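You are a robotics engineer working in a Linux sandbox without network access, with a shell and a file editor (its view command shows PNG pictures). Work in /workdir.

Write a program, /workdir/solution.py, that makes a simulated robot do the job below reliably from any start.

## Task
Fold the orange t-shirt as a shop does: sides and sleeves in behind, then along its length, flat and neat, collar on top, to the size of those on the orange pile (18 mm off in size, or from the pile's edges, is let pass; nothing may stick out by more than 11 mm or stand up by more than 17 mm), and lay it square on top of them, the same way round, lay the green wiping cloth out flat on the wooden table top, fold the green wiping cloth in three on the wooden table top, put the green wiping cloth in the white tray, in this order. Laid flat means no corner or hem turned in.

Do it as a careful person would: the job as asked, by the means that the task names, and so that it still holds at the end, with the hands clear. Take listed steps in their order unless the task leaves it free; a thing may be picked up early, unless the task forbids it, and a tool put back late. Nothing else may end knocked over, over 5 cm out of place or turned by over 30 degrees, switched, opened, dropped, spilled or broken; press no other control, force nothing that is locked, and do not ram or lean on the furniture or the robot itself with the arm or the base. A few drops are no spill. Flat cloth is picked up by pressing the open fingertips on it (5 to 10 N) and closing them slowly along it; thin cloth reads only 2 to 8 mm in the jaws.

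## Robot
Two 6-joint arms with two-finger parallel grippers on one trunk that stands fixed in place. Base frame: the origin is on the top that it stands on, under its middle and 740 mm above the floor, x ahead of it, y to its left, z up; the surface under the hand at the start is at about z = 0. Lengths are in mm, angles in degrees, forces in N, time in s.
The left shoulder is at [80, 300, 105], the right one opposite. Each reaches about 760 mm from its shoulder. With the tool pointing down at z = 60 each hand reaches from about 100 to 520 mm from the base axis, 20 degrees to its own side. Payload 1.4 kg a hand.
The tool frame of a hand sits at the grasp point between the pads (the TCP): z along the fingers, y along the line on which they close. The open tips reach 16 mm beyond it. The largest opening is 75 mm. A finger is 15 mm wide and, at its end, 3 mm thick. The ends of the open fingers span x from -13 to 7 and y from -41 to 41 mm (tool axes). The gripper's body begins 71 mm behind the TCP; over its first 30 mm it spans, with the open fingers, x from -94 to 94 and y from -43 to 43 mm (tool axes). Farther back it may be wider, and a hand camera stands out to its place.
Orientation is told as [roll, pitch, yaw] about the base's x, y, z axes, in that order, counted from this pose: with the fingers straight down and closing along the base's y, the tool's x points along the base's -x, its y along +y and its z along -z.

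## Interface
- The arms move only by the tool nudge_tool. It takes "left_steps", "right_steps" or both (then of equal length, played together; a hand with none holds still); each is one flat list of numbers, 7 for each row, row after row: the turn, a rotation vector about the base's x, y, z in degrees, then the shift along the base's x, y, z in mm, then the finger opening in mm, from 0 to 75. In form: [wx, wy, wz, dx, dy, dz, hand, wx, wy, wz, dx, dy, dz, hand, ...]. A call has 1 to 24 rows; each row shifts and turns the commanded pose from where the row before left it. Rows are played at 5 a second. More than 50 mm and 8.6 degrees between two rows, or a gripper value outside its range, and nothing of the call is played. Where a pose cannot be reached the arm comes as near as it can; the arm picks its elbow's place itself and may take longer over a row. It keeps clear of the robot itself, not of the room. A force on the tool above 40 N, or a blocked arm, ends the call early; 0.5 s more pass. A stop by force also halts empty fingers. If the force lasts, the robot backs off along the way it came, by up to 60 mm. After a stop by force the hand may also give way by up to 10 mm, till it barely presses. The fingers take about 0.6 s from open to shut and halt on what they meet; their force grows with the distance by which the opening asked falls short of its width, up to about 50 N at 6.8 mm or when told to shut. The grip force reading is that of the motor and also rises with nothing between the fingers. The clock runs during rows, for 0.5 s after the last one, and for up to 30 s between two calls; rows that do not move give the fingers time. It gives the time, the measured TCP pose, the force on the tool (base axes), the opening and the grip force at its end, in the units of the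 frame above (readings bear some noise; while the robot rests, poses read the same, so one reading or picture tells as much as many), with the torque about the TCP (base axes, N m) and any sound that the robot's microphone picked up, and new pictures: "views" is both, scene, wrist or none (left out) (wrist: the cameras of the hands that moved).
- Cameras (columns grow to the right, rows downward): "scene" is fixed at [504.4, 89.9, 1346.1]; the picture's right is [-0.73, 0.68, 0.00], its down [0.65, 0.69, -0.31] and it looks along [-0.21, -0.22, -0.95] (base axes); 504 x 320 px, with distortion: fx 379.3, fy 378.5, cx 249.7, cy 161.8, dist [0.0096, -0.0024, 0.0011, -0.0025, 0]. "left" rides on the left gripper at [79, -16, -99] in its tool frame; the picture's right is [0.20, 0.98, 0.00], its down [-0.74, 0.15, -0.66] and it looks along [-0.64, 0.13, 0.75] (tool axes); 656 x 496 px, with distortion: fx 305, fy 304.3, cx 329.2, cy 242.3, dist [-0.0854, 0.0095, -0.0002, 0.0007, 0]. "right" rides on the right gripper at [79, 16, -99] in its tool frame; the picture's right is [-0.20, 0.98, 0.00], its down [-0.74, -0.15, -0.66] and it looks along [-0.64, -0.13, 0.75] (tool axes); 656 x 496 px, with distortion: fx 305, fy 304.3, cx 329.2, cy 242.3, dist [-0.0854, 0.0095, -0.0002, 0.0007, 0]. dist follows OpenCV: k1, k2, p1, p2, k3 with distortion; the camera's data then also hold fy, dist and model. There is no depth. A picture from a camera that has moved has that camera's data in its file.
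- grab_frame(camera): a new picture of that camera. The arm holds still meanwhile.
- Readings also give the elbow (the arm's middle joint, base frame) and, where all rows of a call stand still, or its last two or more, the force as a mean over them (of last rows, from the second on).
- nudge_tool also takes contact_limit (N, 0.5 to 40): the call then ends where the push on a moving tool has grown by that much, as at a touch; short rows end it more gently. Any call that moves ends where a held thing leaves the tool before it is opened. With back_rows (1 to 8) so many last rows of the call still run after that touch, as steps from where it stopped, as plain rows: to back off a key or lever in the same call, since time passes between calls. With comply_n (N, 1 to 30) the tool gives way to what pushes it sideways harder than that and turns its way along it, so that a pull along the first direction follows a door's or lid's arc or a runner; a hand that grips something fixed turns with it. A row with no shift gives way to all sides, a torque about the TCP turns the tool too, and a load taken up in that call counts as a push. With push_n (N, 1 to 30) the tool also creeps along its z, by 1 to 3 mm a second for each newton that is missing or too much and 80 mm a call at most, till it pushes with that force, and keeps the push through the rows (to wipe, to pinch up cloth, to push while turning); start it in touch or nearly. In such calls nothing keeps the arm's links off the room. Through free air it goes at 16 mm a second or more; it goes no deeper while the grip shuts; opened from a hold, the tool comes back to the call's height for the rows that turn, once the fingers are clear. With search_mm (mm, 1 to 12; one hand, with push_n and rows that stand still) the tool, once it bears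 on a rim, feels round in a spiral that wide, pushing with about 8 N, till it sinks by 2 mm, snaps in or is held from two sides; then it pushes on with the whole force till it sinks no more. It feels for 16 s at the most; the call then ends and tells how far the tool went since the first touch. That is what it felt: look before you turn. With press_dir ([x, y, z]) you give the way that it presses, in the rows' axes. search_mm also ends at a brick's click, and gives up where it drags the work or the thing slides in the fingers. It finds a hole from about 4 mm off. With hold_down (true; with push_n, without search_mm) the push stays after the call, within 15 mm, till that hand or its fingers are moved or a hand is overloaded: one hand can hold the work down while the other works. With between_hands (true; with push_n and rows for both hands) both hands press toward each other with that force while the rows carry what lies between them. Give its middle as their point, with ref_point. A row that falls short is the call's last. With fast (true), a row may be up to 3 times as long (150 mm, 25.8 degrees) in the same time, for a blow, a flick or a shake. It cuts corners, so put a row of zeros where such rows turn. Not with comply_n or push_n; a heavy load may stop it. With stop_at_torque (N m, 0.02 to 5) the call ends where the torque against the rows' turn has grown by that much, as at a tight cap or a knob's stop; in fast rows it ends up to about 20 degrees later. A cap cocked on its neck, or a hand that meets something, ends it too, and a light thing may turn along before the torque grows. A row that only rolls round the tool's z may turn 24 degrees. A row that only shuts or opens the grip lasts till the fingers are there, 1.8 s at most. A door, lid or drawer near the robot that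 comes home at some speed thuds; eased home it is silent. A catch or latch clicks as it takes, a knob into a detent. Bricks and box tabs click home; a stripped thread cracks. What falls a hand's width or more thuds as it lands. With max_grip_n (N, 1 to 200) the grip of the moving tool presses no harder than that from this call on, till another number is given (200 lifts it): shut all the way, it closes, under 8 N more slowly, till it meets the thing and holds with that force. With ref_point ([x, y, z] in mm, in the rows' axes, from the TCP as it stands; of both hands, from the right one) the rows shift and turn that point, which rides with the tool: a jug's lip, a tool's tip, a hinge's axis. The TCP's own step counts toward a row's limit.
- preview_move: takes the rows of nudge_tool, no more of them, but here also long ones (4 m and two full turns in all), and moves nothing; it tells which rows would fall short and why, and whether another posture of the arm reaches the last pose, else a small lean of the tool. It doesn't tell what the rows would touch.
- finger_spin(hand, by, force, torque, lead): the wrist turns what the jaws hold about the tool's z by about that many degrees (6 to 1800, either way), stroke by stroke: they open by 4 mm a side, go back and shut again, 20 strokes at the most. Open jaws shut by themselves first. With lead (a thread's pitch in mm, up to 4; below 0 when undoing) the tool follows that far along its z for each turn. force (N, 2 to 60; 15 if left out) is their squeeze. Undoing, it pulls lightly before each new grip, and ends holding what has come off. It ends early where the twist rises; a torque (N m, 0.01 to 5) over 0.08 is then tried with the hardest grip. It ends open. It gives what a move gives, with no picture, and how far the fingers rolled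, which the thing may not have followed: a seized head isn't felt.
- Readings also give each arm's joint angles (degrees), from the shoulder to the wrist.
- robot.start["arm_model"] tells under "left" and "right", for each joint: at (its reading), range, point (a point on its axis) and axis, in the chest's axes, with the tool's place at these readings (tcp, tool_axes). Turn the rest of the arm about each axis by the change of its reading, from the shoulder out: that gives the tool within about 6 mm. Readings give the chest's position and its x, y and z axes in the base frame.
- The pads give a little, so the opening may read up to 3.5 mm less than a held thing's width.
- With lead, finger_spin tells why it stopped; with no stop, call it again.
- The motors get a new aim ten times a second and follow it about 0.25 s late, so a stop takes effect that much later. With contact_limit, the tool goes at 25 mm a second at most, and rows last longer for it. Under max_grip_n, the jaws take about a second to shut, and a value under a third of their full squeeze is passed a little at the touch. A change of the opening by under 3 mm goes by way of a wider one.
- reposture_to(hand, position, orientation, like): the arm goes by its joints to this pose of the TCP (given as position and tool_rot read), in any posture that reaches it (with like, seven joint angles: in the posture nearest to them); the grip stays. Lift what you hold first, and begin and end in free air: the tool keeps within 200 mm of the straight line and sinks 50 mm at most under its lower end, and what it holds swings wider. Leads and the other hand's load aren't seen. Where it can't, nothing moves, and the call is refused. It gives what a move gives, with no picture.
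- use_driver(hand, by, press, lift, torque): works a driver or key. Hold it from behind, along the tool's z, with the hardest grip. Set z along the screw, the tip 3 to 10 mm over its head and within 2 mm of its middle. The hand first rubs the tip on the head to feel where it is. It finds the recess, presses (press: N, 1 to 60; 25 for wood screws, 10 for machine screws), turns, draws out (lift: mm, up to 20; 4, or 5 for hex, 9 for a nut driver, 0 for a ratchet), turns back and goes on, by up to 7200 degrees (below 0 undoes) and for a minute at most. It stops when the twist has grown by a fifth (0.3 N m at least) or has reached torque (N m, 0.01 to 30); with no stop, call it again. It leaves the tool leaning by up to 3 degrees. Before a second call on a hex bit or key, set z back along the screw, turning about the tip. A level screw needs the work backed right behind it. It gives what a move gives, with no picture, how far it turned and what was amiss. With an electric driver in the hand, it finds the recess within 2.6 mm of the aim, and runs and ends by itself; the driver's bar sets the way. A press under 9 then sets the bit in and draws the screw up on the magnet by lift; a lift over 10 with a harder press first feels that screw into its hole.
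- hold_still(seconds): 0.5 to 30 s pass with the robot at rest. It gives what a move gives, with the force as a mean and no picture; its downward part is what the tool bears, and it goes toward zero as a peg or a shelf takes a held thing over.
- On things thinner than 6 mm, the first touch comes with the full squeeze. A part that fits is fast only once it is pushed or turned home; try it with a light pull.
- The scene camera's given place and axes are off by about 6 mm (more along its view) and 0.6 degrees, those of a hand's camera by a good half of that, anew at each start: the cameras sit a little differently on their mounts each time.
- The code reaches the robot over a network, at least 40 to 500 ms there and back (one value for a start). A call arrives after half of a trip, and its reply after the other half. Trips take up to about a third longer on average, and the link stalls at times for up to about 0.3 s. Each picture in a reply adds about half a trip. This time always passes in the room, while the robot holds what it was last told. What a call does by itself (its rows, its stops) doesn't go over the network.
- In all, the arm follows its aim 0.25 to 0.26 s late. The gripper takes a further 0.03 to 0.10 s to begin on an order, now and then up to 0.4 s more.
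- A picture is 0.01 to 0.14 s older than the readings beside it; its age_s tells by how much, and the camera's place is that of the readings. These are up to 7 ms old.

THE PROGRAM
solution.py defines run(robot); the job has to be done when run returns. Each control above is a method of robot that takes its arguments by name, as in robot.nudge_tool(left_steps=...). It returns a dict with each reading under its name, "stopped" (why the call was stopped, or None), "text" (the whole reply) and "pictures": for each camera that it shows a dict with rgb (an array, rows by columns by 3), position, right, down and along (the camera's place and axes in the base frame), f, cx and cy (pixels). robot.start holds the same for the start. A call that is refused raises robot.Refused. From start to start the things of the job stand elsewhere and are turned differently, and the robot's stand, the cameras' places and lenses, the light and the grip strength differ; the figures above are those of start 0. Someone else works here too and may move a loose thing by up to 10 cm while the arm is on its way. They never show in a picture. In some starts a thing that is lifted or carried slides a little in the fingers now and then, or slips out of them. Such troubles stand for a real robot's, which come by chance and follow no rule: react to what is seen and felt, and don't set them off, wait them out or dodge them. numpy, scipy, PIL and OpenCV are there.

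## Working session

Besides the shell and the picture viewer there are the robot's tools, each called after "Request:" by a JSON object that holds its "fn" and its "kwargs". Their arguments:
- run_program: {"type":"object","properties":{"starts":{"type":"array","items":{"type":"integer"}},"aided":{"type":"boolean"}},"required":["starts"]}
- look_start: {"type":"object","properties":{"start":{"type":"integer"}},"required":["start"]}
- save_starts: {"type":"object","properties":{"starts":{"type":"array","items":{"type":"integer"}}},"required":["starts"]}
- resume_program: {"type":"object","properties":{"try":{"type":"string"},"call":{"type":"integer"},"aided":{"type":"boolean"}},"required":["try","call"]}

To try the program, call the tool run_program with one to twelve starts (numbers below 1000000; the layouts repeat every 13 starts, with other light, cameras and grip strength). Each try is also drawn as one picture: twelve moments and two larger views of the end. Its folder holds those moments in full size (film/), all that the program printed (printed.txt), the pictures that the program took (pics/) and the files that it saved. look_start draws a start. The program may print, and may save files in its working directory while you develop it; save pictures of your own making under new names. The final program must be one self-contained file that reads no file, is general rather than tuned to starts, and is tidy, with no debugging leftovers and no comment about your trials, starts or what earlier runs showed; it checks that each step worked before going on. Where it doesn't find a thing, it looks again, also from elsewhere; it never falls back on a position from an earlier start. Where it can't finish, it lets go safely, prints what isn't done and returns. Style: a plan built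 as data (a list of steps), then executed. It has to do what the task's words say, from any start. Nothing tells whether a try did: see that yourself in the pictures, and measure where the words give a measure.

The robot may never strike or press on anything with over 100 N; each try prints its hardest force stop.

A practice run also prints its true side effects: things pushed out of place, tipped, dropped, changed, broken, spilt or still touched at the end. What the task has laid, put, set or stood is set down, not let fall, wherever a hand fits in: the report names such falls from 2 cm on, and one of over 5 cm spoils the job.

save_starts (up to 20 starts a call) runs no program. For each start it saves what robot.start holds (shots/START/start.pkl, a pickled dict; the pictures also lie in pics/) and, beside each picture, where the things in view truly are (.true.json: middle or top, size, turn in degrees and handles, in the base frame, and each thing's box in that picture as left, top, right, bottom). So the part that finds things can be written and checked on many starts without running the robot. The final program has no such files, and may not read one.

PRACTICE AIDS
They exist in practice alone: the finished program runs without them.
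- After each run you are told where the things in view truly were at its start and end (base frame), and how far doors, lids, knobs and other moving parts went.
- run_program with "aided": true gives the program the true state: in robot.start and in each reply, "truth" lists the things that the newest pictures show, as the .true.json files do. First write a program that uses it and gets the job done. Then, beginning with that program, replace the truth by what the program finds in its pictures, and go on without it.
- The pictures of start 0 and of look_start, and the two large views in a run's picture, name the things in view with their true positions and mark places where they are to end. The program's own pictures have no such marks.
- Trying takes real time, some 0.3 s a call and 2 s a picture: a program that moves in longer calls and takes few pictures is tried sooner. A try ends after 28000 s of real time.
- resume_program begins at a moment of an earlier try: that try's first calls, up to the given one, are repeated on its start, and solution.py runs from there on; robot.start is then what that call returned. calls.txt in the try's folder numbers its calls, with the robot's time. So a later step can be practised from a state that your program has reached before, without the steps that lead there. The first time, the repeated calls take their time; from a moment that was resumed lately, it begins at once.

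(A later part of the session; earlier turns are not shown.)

```bash
cd /workdir; cat src/e_hand.py; cat src/h_plan.py; cat src/e17.py
```

```text
# ---------------------------------------------------------------- handling

HOVER = 42.0
HELD = 0.6
HANDED = {"left": 1, "right": -1}
FREE_TABLE = np.array([380.0, -230.0])
G = {}  #dev


class Setback(Exception):
    """A step did not work out; it may be tried again."""


def check(condition, otherwise):
    if not condition:
        raise Setback(otherwise)


def ease(t):
    return (1 - math.cos(math.pi * t)) / 2


def seek(rig, finder, what, parking=PARKED):
    """What `finder` makes of the first view in which it finds the thing."""
    for picture in rig.views(parking):
        found = finder(picture)
        if found is not None:
            return found
        log("not found", what)  #dev
    raise Setback(what + " is not in sight")


def edge_near(points, xy, normal):
    """The point next to xy on the edge that faces `normal`; None if the points show no edge there."""
    frame = Frame(xy, normal)
    local = frame.local(points)
    near = local[(np.abs(local[:, 1]) < 14) & (np.abs(local[:, 0]) < 30), 0]
    return frame.place(np.median(near), 0) if len(near) >= 5 else None


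class Touch(NamedTuple):
    """How to pinch a kind of cloth.

    The outer finger starts `outside` the edge. The hand rolls, by up to `scoop` degrees, so that the inner finger is `thickness`
    above the outer one. It presses down with `force`, and inward with `lead` against the outer finger's friction. A good hold
    reads `least` or more.
    """

    outside: float
    thickness: float
    scoop: float
    force: float = 6.0
    lead: float = 0.0
    least: float = HELD


class Grip:
    """A pinch: the inner finger rests `bite` inside an edge point, and the outer one comes to it against `normal`."""

    def __init__(self, edge, normal, bite, heading, touch):
        self.edge, self.normal, self.bite, self.heading, self.touch = np.array(edge), normal, bite, heading, touch
        self.planned, self.view, self.within = self.edge, np.zeros(2), 260.0
        self.pose, self.shift, self.least_lean = None, None, 0

    @property
    def span(self):
        return min(self.bite + self.touch.outside, 74)

    @property
    def jaws(self):
        """Where the jaws meet, on the map."""
        return self.edge - self.bite * along(self.normal)

    def deepen(self):
        self.bite += 4

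    def locate(self, sighting, patch):
        """The edge point as a close look shows it, if it does."""
        return edge_near(sighting.cast(patch.level)[0], self.edge, self.normal)


class SideGrip(Grip):
    """A grip on the edge of an oblong that lies on that hand's side; the hand is turned by `skew` from the oblong's heading."""

    def __init__(self, patch, frame, u, side, bite, touch, skew=0.0):
        sign = HANDED[side]
        self.outward = frame.heading + 90 * sign
        super().__init__(frame.place(u, sign * side_of(patch, frame, u, sign)), self.outward + skew, bite, frame.heading + skew, touch)

    def locate(self, sighting, patch):
        return edge_near(sighting.cast(patch.level)[0], self.edge, self.outward)


class CornerGrip(SideGrip):
    """A side grip that lies `back` from the oblong's near end, which is at u; the hand looks at it from nearer that end."""

    def __init__(self, patch, frame, u, side, back, bite, touch, skew=0.0):
        super().__init__(patch, frame, u + max(back, 45), side, bite, touch, skew)
        self.ahead, self.back = frame.axes[0], back
        self.planned = self.edge = self.edge - max(45 - back, 0) * self.ahead
        self.view, self.within = -max(back - 25, 0) * self.ahead, 160.0

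    def locate(self, sighting, patch):
        points = sighting.cast(patch.level)[0]
        edge = edge_near(points, self.edge + 12 * self.ahead, self.outward)
        if edge is None:
            return None
        end = edge_near(points, edge - 24 * along(self.outward) - (self.back + 12) * self.ahead, heading_of(-self.ahead))
        return edge + (-12 if end is None else (end - edge) @ self.ahead + self.back) * self.ahead


class MiddleGrip(Grip):
    """A grip with both fingers on the cloth."""

    def locate(self, sighting, patch):
        return self.edge


class TipGrip(Grip):
    """A grip on a tip that points toward `pointing`: the inner finger rests as near it as leaves `margin` of cloth all round."""

    def __init__(self, patch, xy, pointing, normal, heading, touch, margin):
        super().__init__(xy, normal, 0.0, heading, touch)
        self.tip, self.pointing, self.margin = xy, pointing, margin
        self.edge = self.place_on(patch)

    def deepen(self):
        self.margin += 3

    def place_on(self, patch):
        near = patch.points[np.linalg.norm(patch.points - self.tip + 20 * along(self.pointing), axis=1) < G["radius"]]
        if len(near) < 30:
            return None
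        depth = -patch.distance(near)
        if G["side"]:
            depth = np.minimum(depth + G["side"], self.margin - patch.distance(near + self.margin * along(self.normal)))
        near = near[depth >= min(self.margin, depth.max() - 1)]
        reach = near @ along(self.pointing) - 0.3 * np.abs((near - self.tip) @ along(self.pointing + 90))
        spot, steps = near[reach > reach.max() - 1.5].mean(axis=0), np.arange(12.0, 61)
        self.bite = steps[np.argmax((patch.distance(spot + np.outer(steps, along(self.normal))) > 0) | (steps == 60))]
        return spot + self.bite * along(self.normal)

    def locate(self, sighting, patch):
        seen = sighting.close_up(patch, self.tip)
        return seen and self.place_on(seen)


def sight(rig, side, colour):
    hand = rig.read(side)
    return Sighting(rig.look(side), colour, hand, *rig.offsets.at(side, hand.tip), 0.6 * rig.contact(side, hand.tip), rig.droop(hand))


def learn(rig, side, sighting):
    """Keeps what a sighting tells of the map, unless it fits badly or is so far off that the thing must have moved."""
    expected, doubt = rig.offsets.at(side, sighting.pivot)
    log("reg", side, sighting.pivot, "pred", expected, round(doubt), sighting.error, round(sighting.fit, 2))  #dev
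    if sighting.fit > 0.6 and np.linalg.norm(sighting.shift - expected) < 3 * doubt:
        rig.offsets.add(side, sighting.pivot[:2] + sighting.shift, sighting.shift)


def carry(rig, paths, **options):
    """Moves hands that hold cloth, and makes sure that they still do."""
    stop = rig.move(paths, **options)
    show(rig, "carry", paths)  #dev
    check(stop is None, stop)
    check(all(rig.read(side).opening > HELD for side in paths), "the cloth slipped from the fingers")


def settle(rig, goals, ahead):
    """Corrects the hands for what their readings lag behind the goals, along the direction `ahead`."""
    way = at_height(along(ahead), 0)
    for _ in range(2):
        lag = {side: np.clip((rig.read(side).tip - goal.tip) @ way, -15, 15) for side, goal in goals.items()}
        if max(map(abs, lag.values())) > 2.5:
            rig.move({side: [rig.aim[side].shifted(-lag[side] * way)] for side in goals}, speed=80)
            show(rig, "settled", goals)  #dev


def pinching_tilt(rig, side, grip):
    """The least lean and roll with which a hand reaches a grip, and their margin. For thin cloth it does not roll."""
    arm, xy = rig.arms[side], rig.offsets.to_arm(side, grip.jaws)
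    rolls = range(0, 46, 5) if grip.touch.scoop >= 10 else [0]
    best, most = None, -math.inf
    for lean, roll in sorted(((lean, roll) for lean in range(grip.least_lean, 52, 3) for roll in rolls), key=lambda tilt: math.hypot(*tilt)):
        tool, shut = (rolled(grip, lean, angle) for angle in (roll, max(roll, grip.touch.scoop)))
        room = min(min(margin, 119 - abs(q[5])) for q, margin in (arm.solve(at_height(xy, HOVER + 8), tool), arm.solve(at_height(xy, 5), shut)))
        if room > most:
            room = min(room, rig.headroom(side, Pose(at_height(xy, 0), shut)) - 3)
        if room > most:
            best, most = (lean, roll), room
        if most > 5:
            break
    return best, most


def rolled(grip, lean, roll):
    """The hand's axes for a grip, rolled so that the inner finger rises."""
    return tool_axes(grip.heading, lean, -np.sign(along(grip.heading + 90) @ along(grip.normal)) * roll)


def pinch(rig, patch, grips, sure=True):
    """Takes hold of a cloth with one hand or both; a hand that catches too little tries again, deeper and rolled otherwise."""
    for thicker in (-1.5, 3, -1.5, None):
        close_on(rig, patch, grips, sure)
        grips = {side: grip for side, grip in grips.items() if rig.read(side).opening < (grip.touch.least if thicker else HELD)}
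        if not grips:
            return
        log("MISS", list(grips))  #dev
        let_go(rig, {side: grip.normal for side, grip in grips.items()}, 22, 8)
        for grip in grips.values():
            grip.deepen()
            grip.touch = grip.touch._replace(thickness=grip.touch.thickness + (thicker or 0))
    raise Setback("the fingers shut on nothing")


def close_on(rig, patch, grips, sure):
    """Looks at each grip's place from close by, presses and shuts the fingers there, and leaves that pose in the grip."""
    for side, grip in grips.items():
        grip.shift = rig.offsets.at(side, grip.jaws)[0]
    tilts = {side: pinching_tilt(rig, side, grip)[0] for side, grip in grips.items()}

    def pose(side, share=0.0, height=0.0):
        grip, (lean, least) = grips[side], tilts[side]
        opening = grip.span * (1 - share)
        roll = min(math.degrees(math.asin(np.clip(grip.touch.thickness / max(opening, 1), 0, 1))), grip.touch.scoop)
        tool = rolled(grip, lean, max(roll, least))
        xy = grip.jaws - grip.shift + opening / 2 * np.linalg.norm(tool[:2, 1]) * along(grip.normal)
        return Pose(at_height(xy, rig.contact(side, xy) + height + abs(tool[2, 1]) * opening / 2), tool, opening)

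    def pressed(side, share, effort=1.0):
        grip = grips[side]
        lead = -grip.touch.lead * min(4 * share, 1) * along(grip.normal)
        return rig.pressing(side, pose(side, share).shifted(-lag[side]), effort * grip.touch.force, lead)

    stop = rig.travel({side: pose(side, 0, HOVER).shifted(at_height(grip.view, 0)) for side, grip in grips.items()})
    show(rig, "above", grips)  #dev
    check(stop is None, stop)
    for side, grip in grips.items():
        sighting = sight(rig, side, patch.colour)
        align(patch, [sighting], grip.within)
        if sure:
            learn(rig, side, sighting)
        edge = grip.locate(sighting, patch)
        log("edge", side, type(grip).__name__, grip.edge, edge, "bite", grip.bite, "head", round(grip.heading), "tilt", tilts[side], "normal", round(grip.normal), "fit", round(sighting.fit, 2), sighting.error)  #dev
        check(edge is not None or sighting.fit > 0.6, "the cloth is not where it was seen")
        grip.edge, grip.shift = grip.edge if edge is None else edge, sighting.shift
    rig.move({side: [pose(side, 0, 28), pose(side, 0, 14)] for side in grips})
    lag = {side: np.clip(rig.read(side).tip - rig.aim[side].tip, -12, 12) * [1, 1, 0] for side in grips}
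    shares = {side: np.linspace(0, 1, math.ceil(grip.span / 5) + 1)[1:] for side, grip in grips.items()}
    for _ in range(2):
        stop = rig.move({side: [pressed(side, 0, effort) for effort in (0, 0.15, 0.45, 0.8)] for side in grips})
        show(rig, "press", grips); [wrist(rig, s, "press") for s in grips if SEE]  #dev
        stop = stop or rig.move({side: [pressed(side, share) for share in shares[side]] for side in grips}, speed=400)
        show(rig, "shut", grips); [wrist(rig, s, "shut") for s in grips if SEE]  #dev
        if stop is None:
            break
        rig.move({side: [pose(side, 0, 14).shifted(-lag[side])] for side in grips})
    for side, grip in grips.items():
        grip.pose = pose(side, 1)
    rig.move({side: [grip.pose.shifted(8 * UP)] for side, grip in grips.items()})
    show(rig, "held", grips)  #dev


def let_go(rig, ways, opening=22.0, slide=30.0):
    """Opens each hand, its lower finger staying put, and draws it away: first level toward the heading given, then up."""
    def path(side):
        start, way = rig.aim[side], at_height(along(ways[side]), 0)
        rise = abs(start.tool[2, 1]) * opening / 2
        return [start.shifted(way + rise * UP, opening), start.shifted(slide * way + (rise + 2) * UP, opening),
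                start.shifted((slide + 6) * way + 55 * UP, opening)]

    if rig.move({side: path(side) for side in ways}, grip_speed=60, speed=120):
        rig.move({side: path(side) for side in ways}, grip_speed=60, speed=120)
    show(rig, "free", ways)  #dev


def put_down(rig):
    """Lowers whatever the hands hold to the free part of the table, lets go, and raises the hands."""
    shut = [side for side in SIDES if rig.aim[side].opening < 5]
    holding = [side for side in shut if rig.read(side).opening > HELD]
    if holding:
        middle = np.mean([rig.aim[side].tip for side in shut], axis=0)
        way = FREE_TABLE - middle[:2] if middle[1] > -60 else np.zeros(2)
        if way.any():
            for shift in (0 * way, way):
                rig.move({side: [rig.tilted(side, rig.aim[side].tip[:2] + shift, 340, rig.aim[side].tool)] for side in shut})
        rig.move({side: [rig.tilted(side, rig.aim[side].tip[:2], 20, rig.aim[side].tool)] for side in holding})
        let_go(rig, {side: 90 * HANDED[side] for side in holding})
    low = [side for side in SIDES if rig.aim[side].tip[2] < 120]
    if low:
        rig.move({side: [rig.tilted(side, rig.aim[side].tip[:2], 125, rig.aim[side].tool, 22)] for side in low})


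def slide(rig, side, stations, speed):
    """Presses shut fingertips on a cloth and draws it over the table, through stations of a map point and a heading."""
    spots = [(rig.offsets.to_arm(side, xy), heading) for xy, heading in stations]
    poses = [rig.tilted(side, xy, rig.contact(side, xy), tool_axes(heading), 0) for xy, heading in spots]
    stop = rig.travel({side: poses[0].shifted(55 * UP)})
    stop = stop or rig.move({side: [poses[0]] + [rig.pressing(side, pose, 5.0) for pose in poses] + [poses[-1].shifted(55 * UP)]}, speed=speed)
    show(rig, "slid", [side])  #dev
    check(stop is None, stop)


def held_tool(side, heading, spin=0.0, tilt=0.0):
    """A hand on a side edge, turned about the upright by `spin` and leaning outward by `tilt`."""
    return turn(at_height(along(heading), 0), -HANDED[side] * tilt) @ tool_axes(heading + spin)


def pitched(tool, heading, degrees):
    """The axes with the fingertips swung toward a heading."""
    return turn(at_height(along(heading + 90), 0), -degrees) @ tool


class Berth:
    """Where a folded cloth is to lie: on a block at the height `top`, `aside` from its middle. The grippers keep above `rim`."""

    def __init__(self, block, top, rim, aside):
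        self.block, self.top, self.rim, self.aside, self.shifts = block, top, rim, aside, {}

    def pose(self, rig, side, u, v, z, tool):
        """A pose whose place and axes are given in the block's frame."""
        xy, tool = self.block.frame.place(u + self.aside[0], v + self.aside[1]), turn(UP, self.block.frame.heading) @ tool
        shift = rig.offsets.at(side, xy)[0] + self.shifts.get(side, 0)
        return rig.tilted(side, xy - shift, self.top + z + rig.contact(side, xy), tool, 0)

    def survey(self, rig, u, vs):
        """Each of the hands in `vs` looks at a corner of the block from just above it."""
        high, low = ({side: self.pose(rig, side, u, v, z, tool_axes(0)).shifted(0, 60) for side, v in vs.items()}
                     for z in (90, self.rim - self.top + 18))
        stop = rig.travel(high) or rig.move({side: [pose] for side, pose in low.items()})
        show(rig, "survey")  #dev
        check(stop is None, stop)
        sightings = {side: sight(rig, side, self.block.colour) for side in vs}
        rig.move({side: [pose] for side, pose in high.items()}, speed=400)
        shifts = {}
        for side, sighting in sightings.items():
            align(self.block, [sighting], 160, np.full(3, 1e-3))
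            if sighting.fit > 0.5:
                shifts[side] = sighting.shift - rig.offsets.at(side, sighting.pivot)[0]
            log("block", side, self.block.pose, "gp", rig.offsets.at(side, sighting.pivot)[0], sighting.error, round(sighting.fit, 2), [(t["centre"], t["yaw"]) for t in rig.reply.get("truth", []) if t["name"].startswith(("folded", "white"))])  #dev
        check(shifts, "the place for the cloth is not where it was seen")
        mean = np.mean(list(shifts.values()), axis=0)
        self.shifts = {side: (shifts.get(side, mean) + mean) / 2 for side in SIDES}


def hand_over(rig, grips, frame, length, berth, drag, drop, tools, tension=6.0):
    """Lifts a folded cloth by its near end till it hangs, sets its far end on the berth and draws it out from there.

    `tools` are the axes that the hands take on the way, in the cloth's frame.
    """
    local = {side: frame.local(grip.jaws + grip.planned - grip.edge) + [0, tension * HANDED[side]] for side, grip in grips.items()}
    hang = length / 2 - np.mean([at[0] for at in local.values()])
    log("jaws", local, "hang", round(hang))  #dev

    def lifted(side, share, z):
        start = grips[side].pose
        xy = start.tip[:2] + [0.6 * hang * share ** 2, tension * HANDED[side]] @ frame.axes
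        return rig.tilted(side, xy, z, start.toward(Pose(start.tip, turn(UP, frame.heading) @ tools[side], 0), share).tool, 0)

    def laid(side, ahead, z):
        return berth.pose(rig, side, local[side][0] + ahead, local[side][1], z, tools[side])

    def reached(pose):
        return rig.arms["right"].solve(pose.tip, pose.tool)[1] > 4

    carry(rig, {side: [lifted(side, share, 15 + share * hang) for share in (0.12, 0.3, 0.5, 0.75, 1)]
                + [lifted(side, 1, berth.rim + hang + 25)] for side in grips}, speed=170)
    snap(rig, "hang"); [wrist(rig, s, "hang") for s in grips if SEE]  #dev
    rig.obstacles[berth.block] = berth.rim
    while drag > -20 and not reached(laid("right", hang + drag, hang + 10)):
        drag -= 4
    log("drag", drag)  #dev
    carry(rig, {side: [laid(side, hang + drag - 8, hang + berth.rim - berth.top + 20), laid(side, hang + drag, hang + 10)]
                for side in grips}, speed=170)
    snap(rig, "over", z=berth.top) if SEE else None  #dev
    path = [*np.linspace((hang + min(drag - 18, -4), hang - 14), (40, drop + 20), 7), (14, drop + 5), (0, drop)]
    carry(rig, {side: [laid(side, ahead, z) for ahead, z in path] for side in grips}, speed=130)
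    settle(rig, {side: laid(side, 0, drop) for side in grips}, berth.block.frame.heading)
    snap(rig, "laid", z=berth.top); [wrist(rig, s, "laid") for s in grips if SEE]  #dev


def pat(rig, side, poses, force):
    """Presses the fingertips down at each of the poses in turn."""
    stop = rig.travel({side: poses[0].shifted(50 * UP)})
    path = []
    for pose in poses:
        path += [pose.shifted(36 * UP), pose.shifted(10 * UP)] + [rig.pressing(side, pose, force * share) for share in (0.2, 0.6, 1, 1)]
        path += [pose, pose.shifted(36 * UP)]
    stop = stop or rig.move({side: path + [poses[-1].shifted(60 * UP)]}, speed=300)
    show(rig, "patted", [side])  #dev
    check(stop is None, stop)


# ---------------------------------------------------------------- the plan

class Step(NamedTuple):
    """What is to be reached, how, how to see that it is, and, if the next step can undo it, how to see that it still is."""

    aim: str
    act: Callable
    done: Callable
    tries: int = 3
    kept: Callable = None


PLAN = [
    Step("fold the shirt's left side in", partial(fold_side, sign=1, drop=15), partial(side_is_in, sign=1)),
    Step("fold the shirt's right side in", partial(fold_side, sign=-1, drop=22), partial(side_is_in, sign=-1)),
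    Step("bring the shirt within reach of both hands", swing_strip, strip_in_reach, 4, strip_in_reach),
    Step("fold the shirt along its length", fold_length, is_halved),
    Step("turn the shirt the same way round as the pile", turn_round, is_turned),
    Step("lay the shirt on the pile", stack, is_stacked),
    Step("lay the green cloth out flat", lay_flat, lies_flat, 20, lies_spread),
    Step("fold the green cloth's near third in", partial(fold_over, way=1, share=1 / 3), partial(lies_folded, share=2 / 3), 5, partial(lies_folded, share=2 / 3)),
    Step("bring the green cloth's far end within reach", draw_near, partial(folded_in_reach, share=2 / 3), 6, partial(folded_in_reach, share=2 / 3)),
    Step("fold the green cloth's far third in", partial(fold_over, way=-1, share=1 / 2), partial(lies_folded, share=1 / 3), 5, partial(lies_folded, share=1 / 3)),
    Step("bring the green cloth within reach of both hands", draw_near, partial(folded_in_reach, share=1 / 3), 6, partial(folded_in_reach, share=1 / 3)),
    Step("put the green cloth in the tray", into_tray, is_in_tray, 5),
]


def holds(test, rig, job):
    try:
        return test(rig, job)
    except Setback as trouble:
        log("not done:", trouble)  #dev
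        return False


def execute(plan, rig, job):
    """Works through the steps, going back to one that has come undone. Gives those that are not done."""
    index, tries = 0, [0] * len(plan)
    while index < len(plan):
        step = plan[index]
        if holds(step.done, rig, job):
            index += 1
        elif index and plan[index - 1].kept and not holds(plan[index - 1].kept, rig, job):
            index -= 1
        elif tries[index] == step.tries:
            break
        else:
            tries[index] += 1
            log("STEP", step.aim, "call", rig.robot.n, "t", rig.reply["clock"])  #dev
            try:
                step.act(rig, job)
            except (Setback, rig.robot.Refused) as trouble:
                print(f"Setback in the step '{step.aim}': {trouble}")
                log("SETBACK", trouble)  #dev
                put_down(rig)
    return plan[index:]


def run(robot):
    rig = Rig(robot)
    left_over = execute(PLAN, rig, Job())
    put_down(rig)
    rig.park()
    print("Not done: " + "; ".join(step.aim for step in left_over) if left_over else "All steps are done.")


def run(robot):
    global SEE
    if robot.start['clock']>0:
        robot.start['pictures']={c:robot.grab_frame(camera=c)['pictures'][c] for c in ('scene','left','right')}
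    rig=begin(robot); n=which(robot); job=Job(); BUDGET[0]=1150
    plan=PLAN[6:]
    if robot.start['clock']>0:
        job.pile.pose=np.array({7:(574,187,4),9:(502,145,9),1:(523,164,10)}[n],float); rig.obstacles[job.pile]=PILE_TOP+40; job.green_at=job.mat.origin; PHASE[0]='green'
        #RESUME
        log('ROUND',0,G); log('LEFT',[s.aim for s in execute(plan[1:5],rig,job)]); rig.park(); rig.look('scene')
        rig.travel({'right':rig.pose('right',(300,-230),130,10,75,lean=20)}); wrist(rig,'right','fend')
        return
    W=[{}]
    find_shirt(rig,job,3); dump(rig); rig.obstacles[job.pile]=PILE_TOP+40
    greens(rig,job,plan,[W[n%len(W)]])
```

```bash
cd /workdir; cat src/c_rig.py; cat src/dev.py
```

```text
# ------------------------------------------------------------------ motion

HULL = np.array([(x, y, z) for x in (-94, -44, 6) for y in (-48, 0, 48) for z in (-71, -101)]
                + [(x, y, z) for x in (60, 96) for y in (-36, 0, 36) for z in (-82, -120)], float)
WALL_Y = 425.0


class Pose:
    def __init__(self, tip, tool, opening=None):
        self.tip, self.tool, self.opening = np.array(tip, float), np.array(tool, float), opening

    @property
    def tcp(self):
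        return self.tip - self.tool @ TIP

    @property
    def hull(self):
        """Points on the gripper's body and camera."""
        return self.tcp + HULL @ self.tool.T

    def shifted(self, by, opening=None):
        return Pose(self.tip + by, self.tool, self.opening if opening is None else opening)

    def toward(self, other, share):
        spin = Rotation.from_rotvec(turn_between(self.tool, other.tool) * share, degrees=True).as_matrix()
        return Pose(self.tip + (other.tip - self.tip) * share, spin @ self.tool,
                    self.opening + (other.opening - self.opening) * share)


class Offsets:
    """How far the scene camera's map lies from each hand's readings, learnt from the hand cameras.

    A Gaussian process: both hands share the scene camera's error, and each adds its own.
    """

    MIDDLE = np.array([400.0, -200.0])

    def __init__(self):
        self.samples = []

    def add(self, side, xy, shift):
        self.samples.append((side, np.array(xy), np.array(shift)))

    def covariance(self, side_a, a, side_b, b):
        linear = 0.018 ** 2 * ((a - self.MIDDLE) @ (b - self.MIDDLE))
        own = 5 ** 2 + linear + 3 ** 2 * math.exp(-np.sum((a - b) ** 2) / (2 * 150 ** 2))
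        return 12 ** 2 + linear + (side_a == side_b) * own

    def at(self, side, xy):
        """The shift from reading to map there, and how unsure it is."""
        if not self.samples:
            return np.zeros(2), 18.0
        xy = np.array(xy[:2], float)
        known = np.array([[self.covariance(*a[:2], *b[:2]) for b in self.samples] for a in self.samples])
        link = np.array([self.covariance(side, xy, *a[:2]) for a in self.samples])
        weights = np.linalg.solve(known + 9 * np.eye(len(link)), link)
        doubt = max(self.covariance(side, xy, side, xy) - weights @ link, 0)
        return weights @ np.array([a[2] for a in self.samples]), math.sqrt(doubt + 25)

    def to_arm(self, side, xy):
        return np.array(xy[:2]) - self.at(side, xy)[0]


PARKED = {"left": 0.0, "right": -85.0}
PARKED_AHEAD = {"left": 0.0, "right": 35.0}
PARKED_RIGHT = {"left": -70.0, "right": -85.0}
LOOKOUTS = (("left", (400, 200)), ("right", (420, -230)), ("right", (230, -540)))


class Rig:
    """Both arms: keeps the commanded poses and turns paths into rows."""

    def __init__(self, robot):
        self.robot, self.reply = robot, dict(robot.start)
        self.arms = {side: Arm(side, robot.start) for side in SIDES}
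        self.aim = {side: self.read(side) for side in SIDES}
        self.adrift = set()
        self.offsets = Offsets()
        self.obstacles = {}
        self.scene = None
        self.mounts = {side: [] for side in SIDES}
        for side in SIDES:
            self.calibrate(side, Picture(robot.start["pictures"][side]))

    def read(self, side):
        tool = Rotation.from_euler("xyz", self.reply[side + "_tool_rot"], degrees=True).as_matrix() @ FINGERS_DOWN
        tip = np.array(self.reply[side + "_position"]) + tool @ TIP
        return Pose(tip, tool, float(np.clip(self.reply[side + "_grip_width"], 0, 75)))

    def feasible(self, side, pose):
        """The nearest pose that the arm reaches; by the wall, the wrist leans away from it."""
        for lean in range(0, 41, 4):
            near = Pose(*self.arms[side].nearest(pose.tip, turn([1, 0, 0], lean) @ pose.tool), pose.opening)
            if near.tip[1] < 250 or max(self.skeleton(side, near)[:, 1].max() + 30, near.hull[:, 1].max()) < WALL_Y:
                break
        return near

    def rows_along(self, paths, speed, grip_speed):
        """One pose a row for each hand; the hands pass their waypoints together."""
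        def between(starts, goals, shift, spin, opening):
            count = max(max(np.linalg.norm(goal.tcp - starts[side].tcp) / shift, abs(goal.opening - starts[side].opening) / opening,
                            np.linalg.norm(turn_between(starts[side].tool, goal.tool)) / spin, 1) for side, goal in goals.items())
            count = math.ceil(count - 1e-6)
            return [{side: starts[side].toward(goal, (n + 1) / count) for side, goal in goals.items()} for n in range(count)]

        last = {side: self.aim[side] for side in paths}
        rows = [last]
        for k in range(max(map(len, paths.values()))):
            goals = {side: path[min(k, len(path) - 1)] for side, path in paths.items()}
            goals = {side: Pose(goal.tip, goal.tool, last[side].opening if goal.opening is None else goal.opening)
                     for side, goal in goals.items()}
            for row in between(last, goals, min(speed / 5, 120), np.clip(speed / 25, 8, 20), grip_speed / 5):
                reached = {side: self.feasible(side, pose) for side, pose in row.items()}
                rows += between(rows[-1], reached, 145, 25, 80)
            last = goals
        return {side: [row[side] for row in rows[1:]] for side in paths}

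    def move(self, paths, speed=200.0, grip_speed=150.0, **options):
        """Plays the waypoints of one hand or both. Tells why it stopped early, else None."""
        rows, self.scene = self.rows_along(paths, speed, grip_speed), None
        count = len(next(iter(rows.values())))
        for first in range(0, count, 24):
            steps = {}
            for side in rows:
                poses = [self.aim[side]] + rows[side][first:first + 24]
                steps[side + "_steps"] = [[*turn_between(a.tool, b.tool), *(b.tcp - a.tcp), min(max(b.opening, 0), 75)]
                                          for a, b in zip(poses, poses[1:])]
                self.aim[side] = poses[-1]
            table = np.vstack(list(steps.values()))
            extra = dict(options)
            if np.linalg.norm(table[:, :3], axis=1).max() > 8.5 or np.linalg.norm(table[:, 3:6], axis=1).max() > 49.5:
                extra["fast"] = True
            self.reply = self.robot.nudge_tool(**{k: [float(v) for row in t for v in row] for k, t in steps.items()}, **extra)
            short = [line for line in self.reply["text"].splitlines() if "out of reach" in line]
            if self.reply["stopped"] or short:
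                for side in rows:
                    here = self.read(side)
                    self.aim[side] = Pose(here.tip, here.tool, self.aim[side].opening)
                self.adrift |= set(rows)
                return self.reply["stopped"] or short[0]
        return None

    def pose(self, side, xy, z, heading=None, opening=None, lean=0.0, roll=0.0):
        """A pose with the fingers as steep as the arm allows, but leaning by at least `lean`."""
        arm, tip = self.arms[side], at_height(xy, z)
        heading = arm.outward(tip) if heading is None else heading
        return Pose(tip, tool_axes(heading, arm.easy_lean(tip, heading, roll, lean), roll), opening)

    def headroom(self, side, pose):
        """How far the gripper's body and camera are above the table and the obstacles, which are blocks with their heights."""
        hull = pose.hull
        xy, floor = hull[:, :2] + self.offsets.at(side, pose.tip)[0], np.zeros(len(hull))
        for block, top in self.obstacles.items():
            gap = (np.abs(block.frame.local(xy)) - [block.length / 2, block.width / 2]).max(axis=1)
            floor = np.maximum(floor, top - 2.5 * np.maximum(gap - 6, 0))
        return (hull[:, 2] - floor).min()

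    def tilted(self, side, xy, z, tool, opening=None):
        """A pose with the given axes, tilted as far as its reach demands and raised as far as obstacles do."""
        tip = at_height(xy, z)
        for share in (0.7, 1.0):
            pose = Pose(tip, self.arms[side].eased(tip, tool), opening)
            tip = tip + share * max(18 - self.headroom(side, pose), 0) * UP
        return Pose(tip, pose.tool, opening)

    def contact(self, side, xy):
        """What the tip's height reads when it touches the table; the arm sags as it stretches."""
        return 2 + 6 * (np.linalg.norm(np.asarray(xy)[:2] - self.arms[side].base[:2]) / 600) ** 2

    def droop(self, pose):
        """How a leaning hand hangs in the play of its joints, unseen by the readings: a turn in the tool's axes."""
        pull = np.cross(pose.tool[:, 2], -UP)
        return pose.tool.T @ unit(pull) * 3.5 * math.tanh(np.linalg.norm(pull) / 0.25)

    def pressing(self, side, pose, newtons, sideways=(0, 0)):
        return Pose(*self.arms[side].pushing(pose.tip, pose.tool, at_height(sideways, -newtons)), pose.opening)

    def by_joints(self, side, start, goal, count):
        """Waypoints from one pose to another, straight in the joints, which keeps them within reach."""
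        arm = self.arms[side]
        q0, q1 = arm.solve(start.tip, start.tool)[0], arm.solve(goal.tip, goal.tool)[0]
        return [Pose(*arm.frames(q0 + (q1 - q0) * (k + 1) / count)[2:], goal.opening) for k in range(count)]

    def travel(self, goals, **options):
        """Free moves from poses above the work to others."""
        count = 1
        for side, goal in goals.items():
            arm, start = self.arms[side], self.aim[side]
            swing = np.abs(arm.solve(goal.tip, goal.tool)[0] - arm.solve(start.tip, start.tool)[0]).max()
            count = max(count, math.ceil(np.linalg.norm(goal.tip - start.tip) / 80), math.ceil(swing / 16))
        paths = {side: self.by_joints(side, self.aim[side], goal, count) for side, goal in goals.items()}
        return self.move(paths, speed=600, grip_speed=400, **options)

    def park(self, headings=PARKED):
        """Draws the arms back from the table's middle, out of the scene camera's way."""
        goals = {side: self.pose(side, self.arms[side].base[:2] + 200 * along(heading), 200) for side, heading in headings.items()}
        goals = {side: goal for side, goal in goals.items() if np.linalg.norm(goal.tip - self.aim[side].tip) > 1}
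        if goals:
            self.travel(goals)
        for side in self.adrift & set(goals):
            goal = goals[side]
            joints = np.insert(self.arms[side].solve(goal.tip, goal.tool)[0], 2, 0.0)
            angles = Rotation.from_matrix(goal.tool @ FINGERS_DOWN).as_euler("xyz", degrees=True)
            self.reply = self.robot.reposture_to(hand=side, position=goal.tcp.tolist(), orientation=angles.tolist(),
                                                 like=joints.tolist())
            self.aim[side] = Pose(goal.tip, goal.tool, self.aim[side].opening)
            self.adrift.discard(side)

    def skeleton(self, side, pose):
        """Points along an arm's middle line, and across its gripper's body and camera."""
        arm = self.arms[side]
        joints, axes, _, _ = arm.frames(arm.solve(pose.tip, pose.tool)[0])
        motor = joints[4] - 45 * axes[4] * arm.mirror[1, 1]
        chain = [*joints[1:5], motor, joints[4], pose.tip - 70 * pose.tool[:, 2]]
        chain += [pose.tcp + pose.tool @ corner for corner in ((55, 0, -100), (-22, 0, -95))]
        return np.vstack([np.linspace(a, b, 6) for a, b in zip(chain, chain[1:])])

    def calibrate(self, side, picture):
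        """Corrects a hand camera's place by what its pictures so far show of the open fingers."""
        hand, errors = self.read(side), self.mounts[side]
        error = picture.mount_error(hand) if hand.opening > 20 and len(errors) < 9 else None
        if error is not None:
            errors.append(error)
        if errors:
            picture.position = picture.position + hand.tool @ np.median(errors, axis=0)

    def look(self, name):
        """A camera's picture; that of the scene is kept till an arm moves."""
        if name == "scene" and self.scene:
            return self.scene
        picture = Picture(self.robot.grab_frame(camera=name)["pictures"][name])
        if name in SIDES:
            self.calibrate(name, picture)
            picture.hide_gripper(self.read(name))
        else:
            self.scene = picture
            for side in SIDES:
                picture.hide_arm(self.skeleton(side, self.read(side)))
            report(self, picture)  #dev
        return picture

    def views(self, parking):
        """Pictures of the table: from the scene camera with the arms here and there, then from the hands held high."""
        for headings in [parking] + [other for other in (PARKED, PARKED_AHEAD, PARKED_RIGHT) if other is not parking]:
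            self.park(headings)
            yield self.look("scene")
        for side, xy in LOOKOUTS:
            self.park()
            self.travel({side: self.pose(side, xy, 300, lean=30)})
            yield self.look(side)


# ---- development helpers
import pickle, time, os
from PIL import Image
class Spy:
    def __init__(self, robot):
        self._r=robot; self.start=robot.start; self.Refused=robot.Refused; self.log=[]; self.rig=None; self.t0=time.time(); self.n=0
    def __getattr__(self,name):
        f=getattr(self._r,name)
        def g(**kw):
            if PHASE[0]=='green' and time.time()-self.t0>BUDGET[0]: raise TimeUp()
            t=time.time(); r=f(**kw); self.n+=1
            e={k:v for k,v in r.items() if k not in ('pictures',)}
            e['name']=name; e['kw']=kw; e['wall']=time.time()-t; e['n']=self.n
            e['pictures']={c:{k:v for k,v in p.items() if k!='rgb'} for c,p in r.get('pictures',{}).items()}
            if self.rig: e['aim']={s:(p.tip.copy(),p.tool.copy(),p.opening) for s,p in self.rig.aim.items()}
            self.log.append(e); pickle.dump(self.log,open('log.pkl','wb'))
            return r
        return g
LOG=open('log.txt','a')
def log(*a): print(*a,file=LOG,flush=True)
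def begin(robot):
    np.set_printoptions(precision=1,suppress=True,linewidth=200)
    spy=Spy(robot); rig=Rig(spy); spy.rig=rig
    if robot.start['clock']>0:
        for s in SIDES:
            if robot.start[s+'_gripper_force']>10: rig.aim[s].opening=0.0
    return rig
def show(rig,tag,sides=SIDES):
    out=f"{rig.robot.n:3d} {tag:8s} t={rig.reply['clock']:.1f}"
    for s in sides:
        m=rig.read(s); a=rig.aim[s]
        out+=f" |{s[0]} {m.tip} err{m.tip-a.tip} rot{turn_between(a.tool,m.tool)} F{np.array(rig.reply[s+'_force'])} w{rig.reply[s+'_grip_width']}"
    log(out,rig.reply['stopped'] or '',*[l for l in rig.reply['text'].splitlines() if 'out of reach' in l])
def truth(rig,name='orange t-shirt'):
    for t in rig.reply.get('truth',[]):
        if t['name']==name: return t
TOP=Grid((-50,760),(450,-760)[::-1],1.5)
def snap(rig,tag,cam='scene',z=2):
    return rig.look(cam)
def save_top(rig,c,tag,z=2):
    Image.fromarray(TOP.draw(c,c.rgb,z,cv2.INTER_CUBIC)).save(f'top_{rig.robot.n:03d}_{tag}.png')

def which(robot):
    import glob
    p=robot.start['pictures']['scene']['position']
    return int(min(CAMS,key=lambda k:np.linalg.norm(np.array(CAMS[k])-p)))
CAMS={0: [504.4, 89.9, 1346.1], 1: [657.8, 113.0, 1298.2], 2: [538.9, 39.7, 1346.7], 3: [221.1, 33.4, 1367.3], 4: [371.0, 203.2, 1333.9], 5: [231.8, 300.6, 1301.3], 6: [-83.5, 68.6, 1317.0], 7: [182.2, 162.7, 1345.7], 8: [295.8, 113.9, 1351.2], 9: [238.7, -38.4, 1376.9], 10: [242.8, -23.6, 1384.8], 11: [586.4, 89.8, 1326.5], 12: [473.3, -31.8, 1370.1], 13: [461.3, 89.8, 1353.7], 14: [414.0, 115.2, 1352.2], 15: [185.5, 184.8, 1338.6], 16: [258.2, -22.1, 1375.0], 17: [376.7, 205.4, 1329.9], 18: [323.6, 127.8, 1357.2], 19: [261.7, 149.4, 1353.6], 20: [201.1, 102.3, 1362.0], 21: [164.5, 70.5, 1359.2], 22: [216.5,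 106.3, 1353.1], 23: [347.6, 185.0, 1341.0], 24: [416.5, 158.6, 1342.9], 25: [482.9, 178.9, 1326.6], 26: [125.7, 239.5, 1317.8], 27: [359.0, 260.8, 1313.8], 28: [257.8, 142.1, 1353.8], 29: [18.8, 227.9, 1297.1], 30: [507.2, 139.2, 1332.9], 31: [293.5, 139.6, 1355.1], 32: [393.2, 206.7, 1331.2], 33: [217.7, 83.1, 1367.0], 34: [246.1, 135.0, 1347.4], 35: [255.8, 132.2, 1347.1], 36: [252.5, 170.5, 1347.2], 37: [257.2, -9.7, 1384.2], 38: [331.2, 185.3, 1342.0], 39: [373.1, 159.1, 1347.9]}

def wrist(rig,side,tag):
    c=rig.look(side); Image.fromarray(c.rgb).save(f'w_{rig.robot.n:03d}_{tag}.png'); return c
def report(rig,c):
    save_top(rig,c,'s',3)
    for name in (['orange t-shirt'] if PHASE[0]=='shirt' else ['green wiping cloth']):
        T=truth(rig,name)
        if T: log('TRUTH',rig.robot.n,rig.reply['clock'],{k:v for k,v in T.items() if k in('centre','top_z','own_corners','neck','lies_open')})
PHASE=['shirt']; SEE=False; BUDGET=[1e9]
class TimeUp(Exception): pass
def inspect_pile(rig,job):
    F=job.pile.frame; [wrist(rig,s,'freed') for s in SIDES]
    rig.park({'right':-40})
    rig.travel({'left':rig.pose('left',F.place(-60,0),230,None,75,lean=30)}); c=wrist(rig,'left','piletop')
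    rig.travel({'left':rig.pose('left',F.place(-170,60),100,None,75,lean=30)})
    rig.travel({'left':Pose(at_height(F.place(-130,30),120),tool_axes(-10,55),75)}); wrist(rig,'left','pilenear')
    rig.travel({'right':rig.pose('right',F.place(-40,-200),120,60,75)})
    rig.travel({'right':rig.tilted('right',F.place(-20,-170),30,tool_axes(70,30),75)}); wrist(rig,'right','pileside')
    rig.travel({'right':rig.pose('right',F.place(-60,-250),120,40,75)})
def inspect_tray(rig,job):
    rig.park({'right':-40}); rig.travel({'left':rig.pose('left',job.tray.frame.place(30,0),170,-10,75,lean=20)}); wrist(rig,'left','tray')
def profile(P,F,us=(40,100,170,250,330,410,465)):
    return [[int(round(side_of(P,F,u,sg))) for u in us] for sg in (1,-1)]
def clearance(p): return (p.tcp+HULL@p.tool.T)[:,2].min()
def dump(rig):
    s='right'; A=rig.pose(s,(420,-250),3,0,60)
    rig.travel({s:A.shifted(30*UP)}); rig.move({s:[rig.pressing(s,A,6),rig.pressing(s,A.shifted(.1*UP,0),6)]},grip_speed=80)
    rig.travel({s:rig.pose(s,(560,-250),380,None,0)}); rig.travel({s:rig.pose(s,(800,-290),230,None,0)}); rig.move({s:[rig.aim[s].shifted(UP,60)]},grip_speed=200)
    rig.travel({s:rig.pose(s,(500,-300),200,None,60)})
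def untray(rig,job):
    s='left'; A=rig.pose(s,rig.offsets.to_arm(s,job.tray.frame.place(20,-40)),8,0,60)
    rig.travel({s:A.shifted(60*UP)}); rig.move({s:[rig.pressing(s,A,6),rig.pressing(s,A.shifted(.1*UP,0),6)]},grip_speed=80)
    rig.travel({s:rig.pose(s,A.tip[:2]+[40,0],330,None,0)}); rig.travel({s:rig.pose(s,(330,-200),300,None,0)}); rig.move({s:[rig.pose(s,(330,-200),40,None,0)]})
    let_go(rig,{s:90}); job.tray=None; job.green_at=job.mat.origin
def vary(plan,name,**kw):
    return [s._replace(act=partial(s.act,**kw)) if getattr(s.act,'func',s.act).__name__==name else s for s in plan]
def seeing(act):
    def f(*a,**k):
        global SEE
        SEE=True
        try: return act(*a,**k)
        finally: SEE=False
    f.__name__=getattr(act,'func',act).__name__; return f
def greens(rig,job,plan,variants=({},)):
    PHASE[0]='green'; base=dict(G)
    try:
        for k in range(20):
            G.update(base); G.update(variants[k%len(variants)]); log('ROUND',k,variants[k%len(variants)])
            left=execute(plan,rig,job); log('LEFT',[s.aim for s in left],'wall',round(time.time()-rig.robot.t0)); put_down(rig)
            if os.path.exists('/tmp/mock/log.txt') and os.getcwd()=='/tmp/mock': break
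            job.lays=[]; job.smoothings=0
            if job.tray is not None: untray(rig,job)
    except TimeUp: log('TIMEUP')
```

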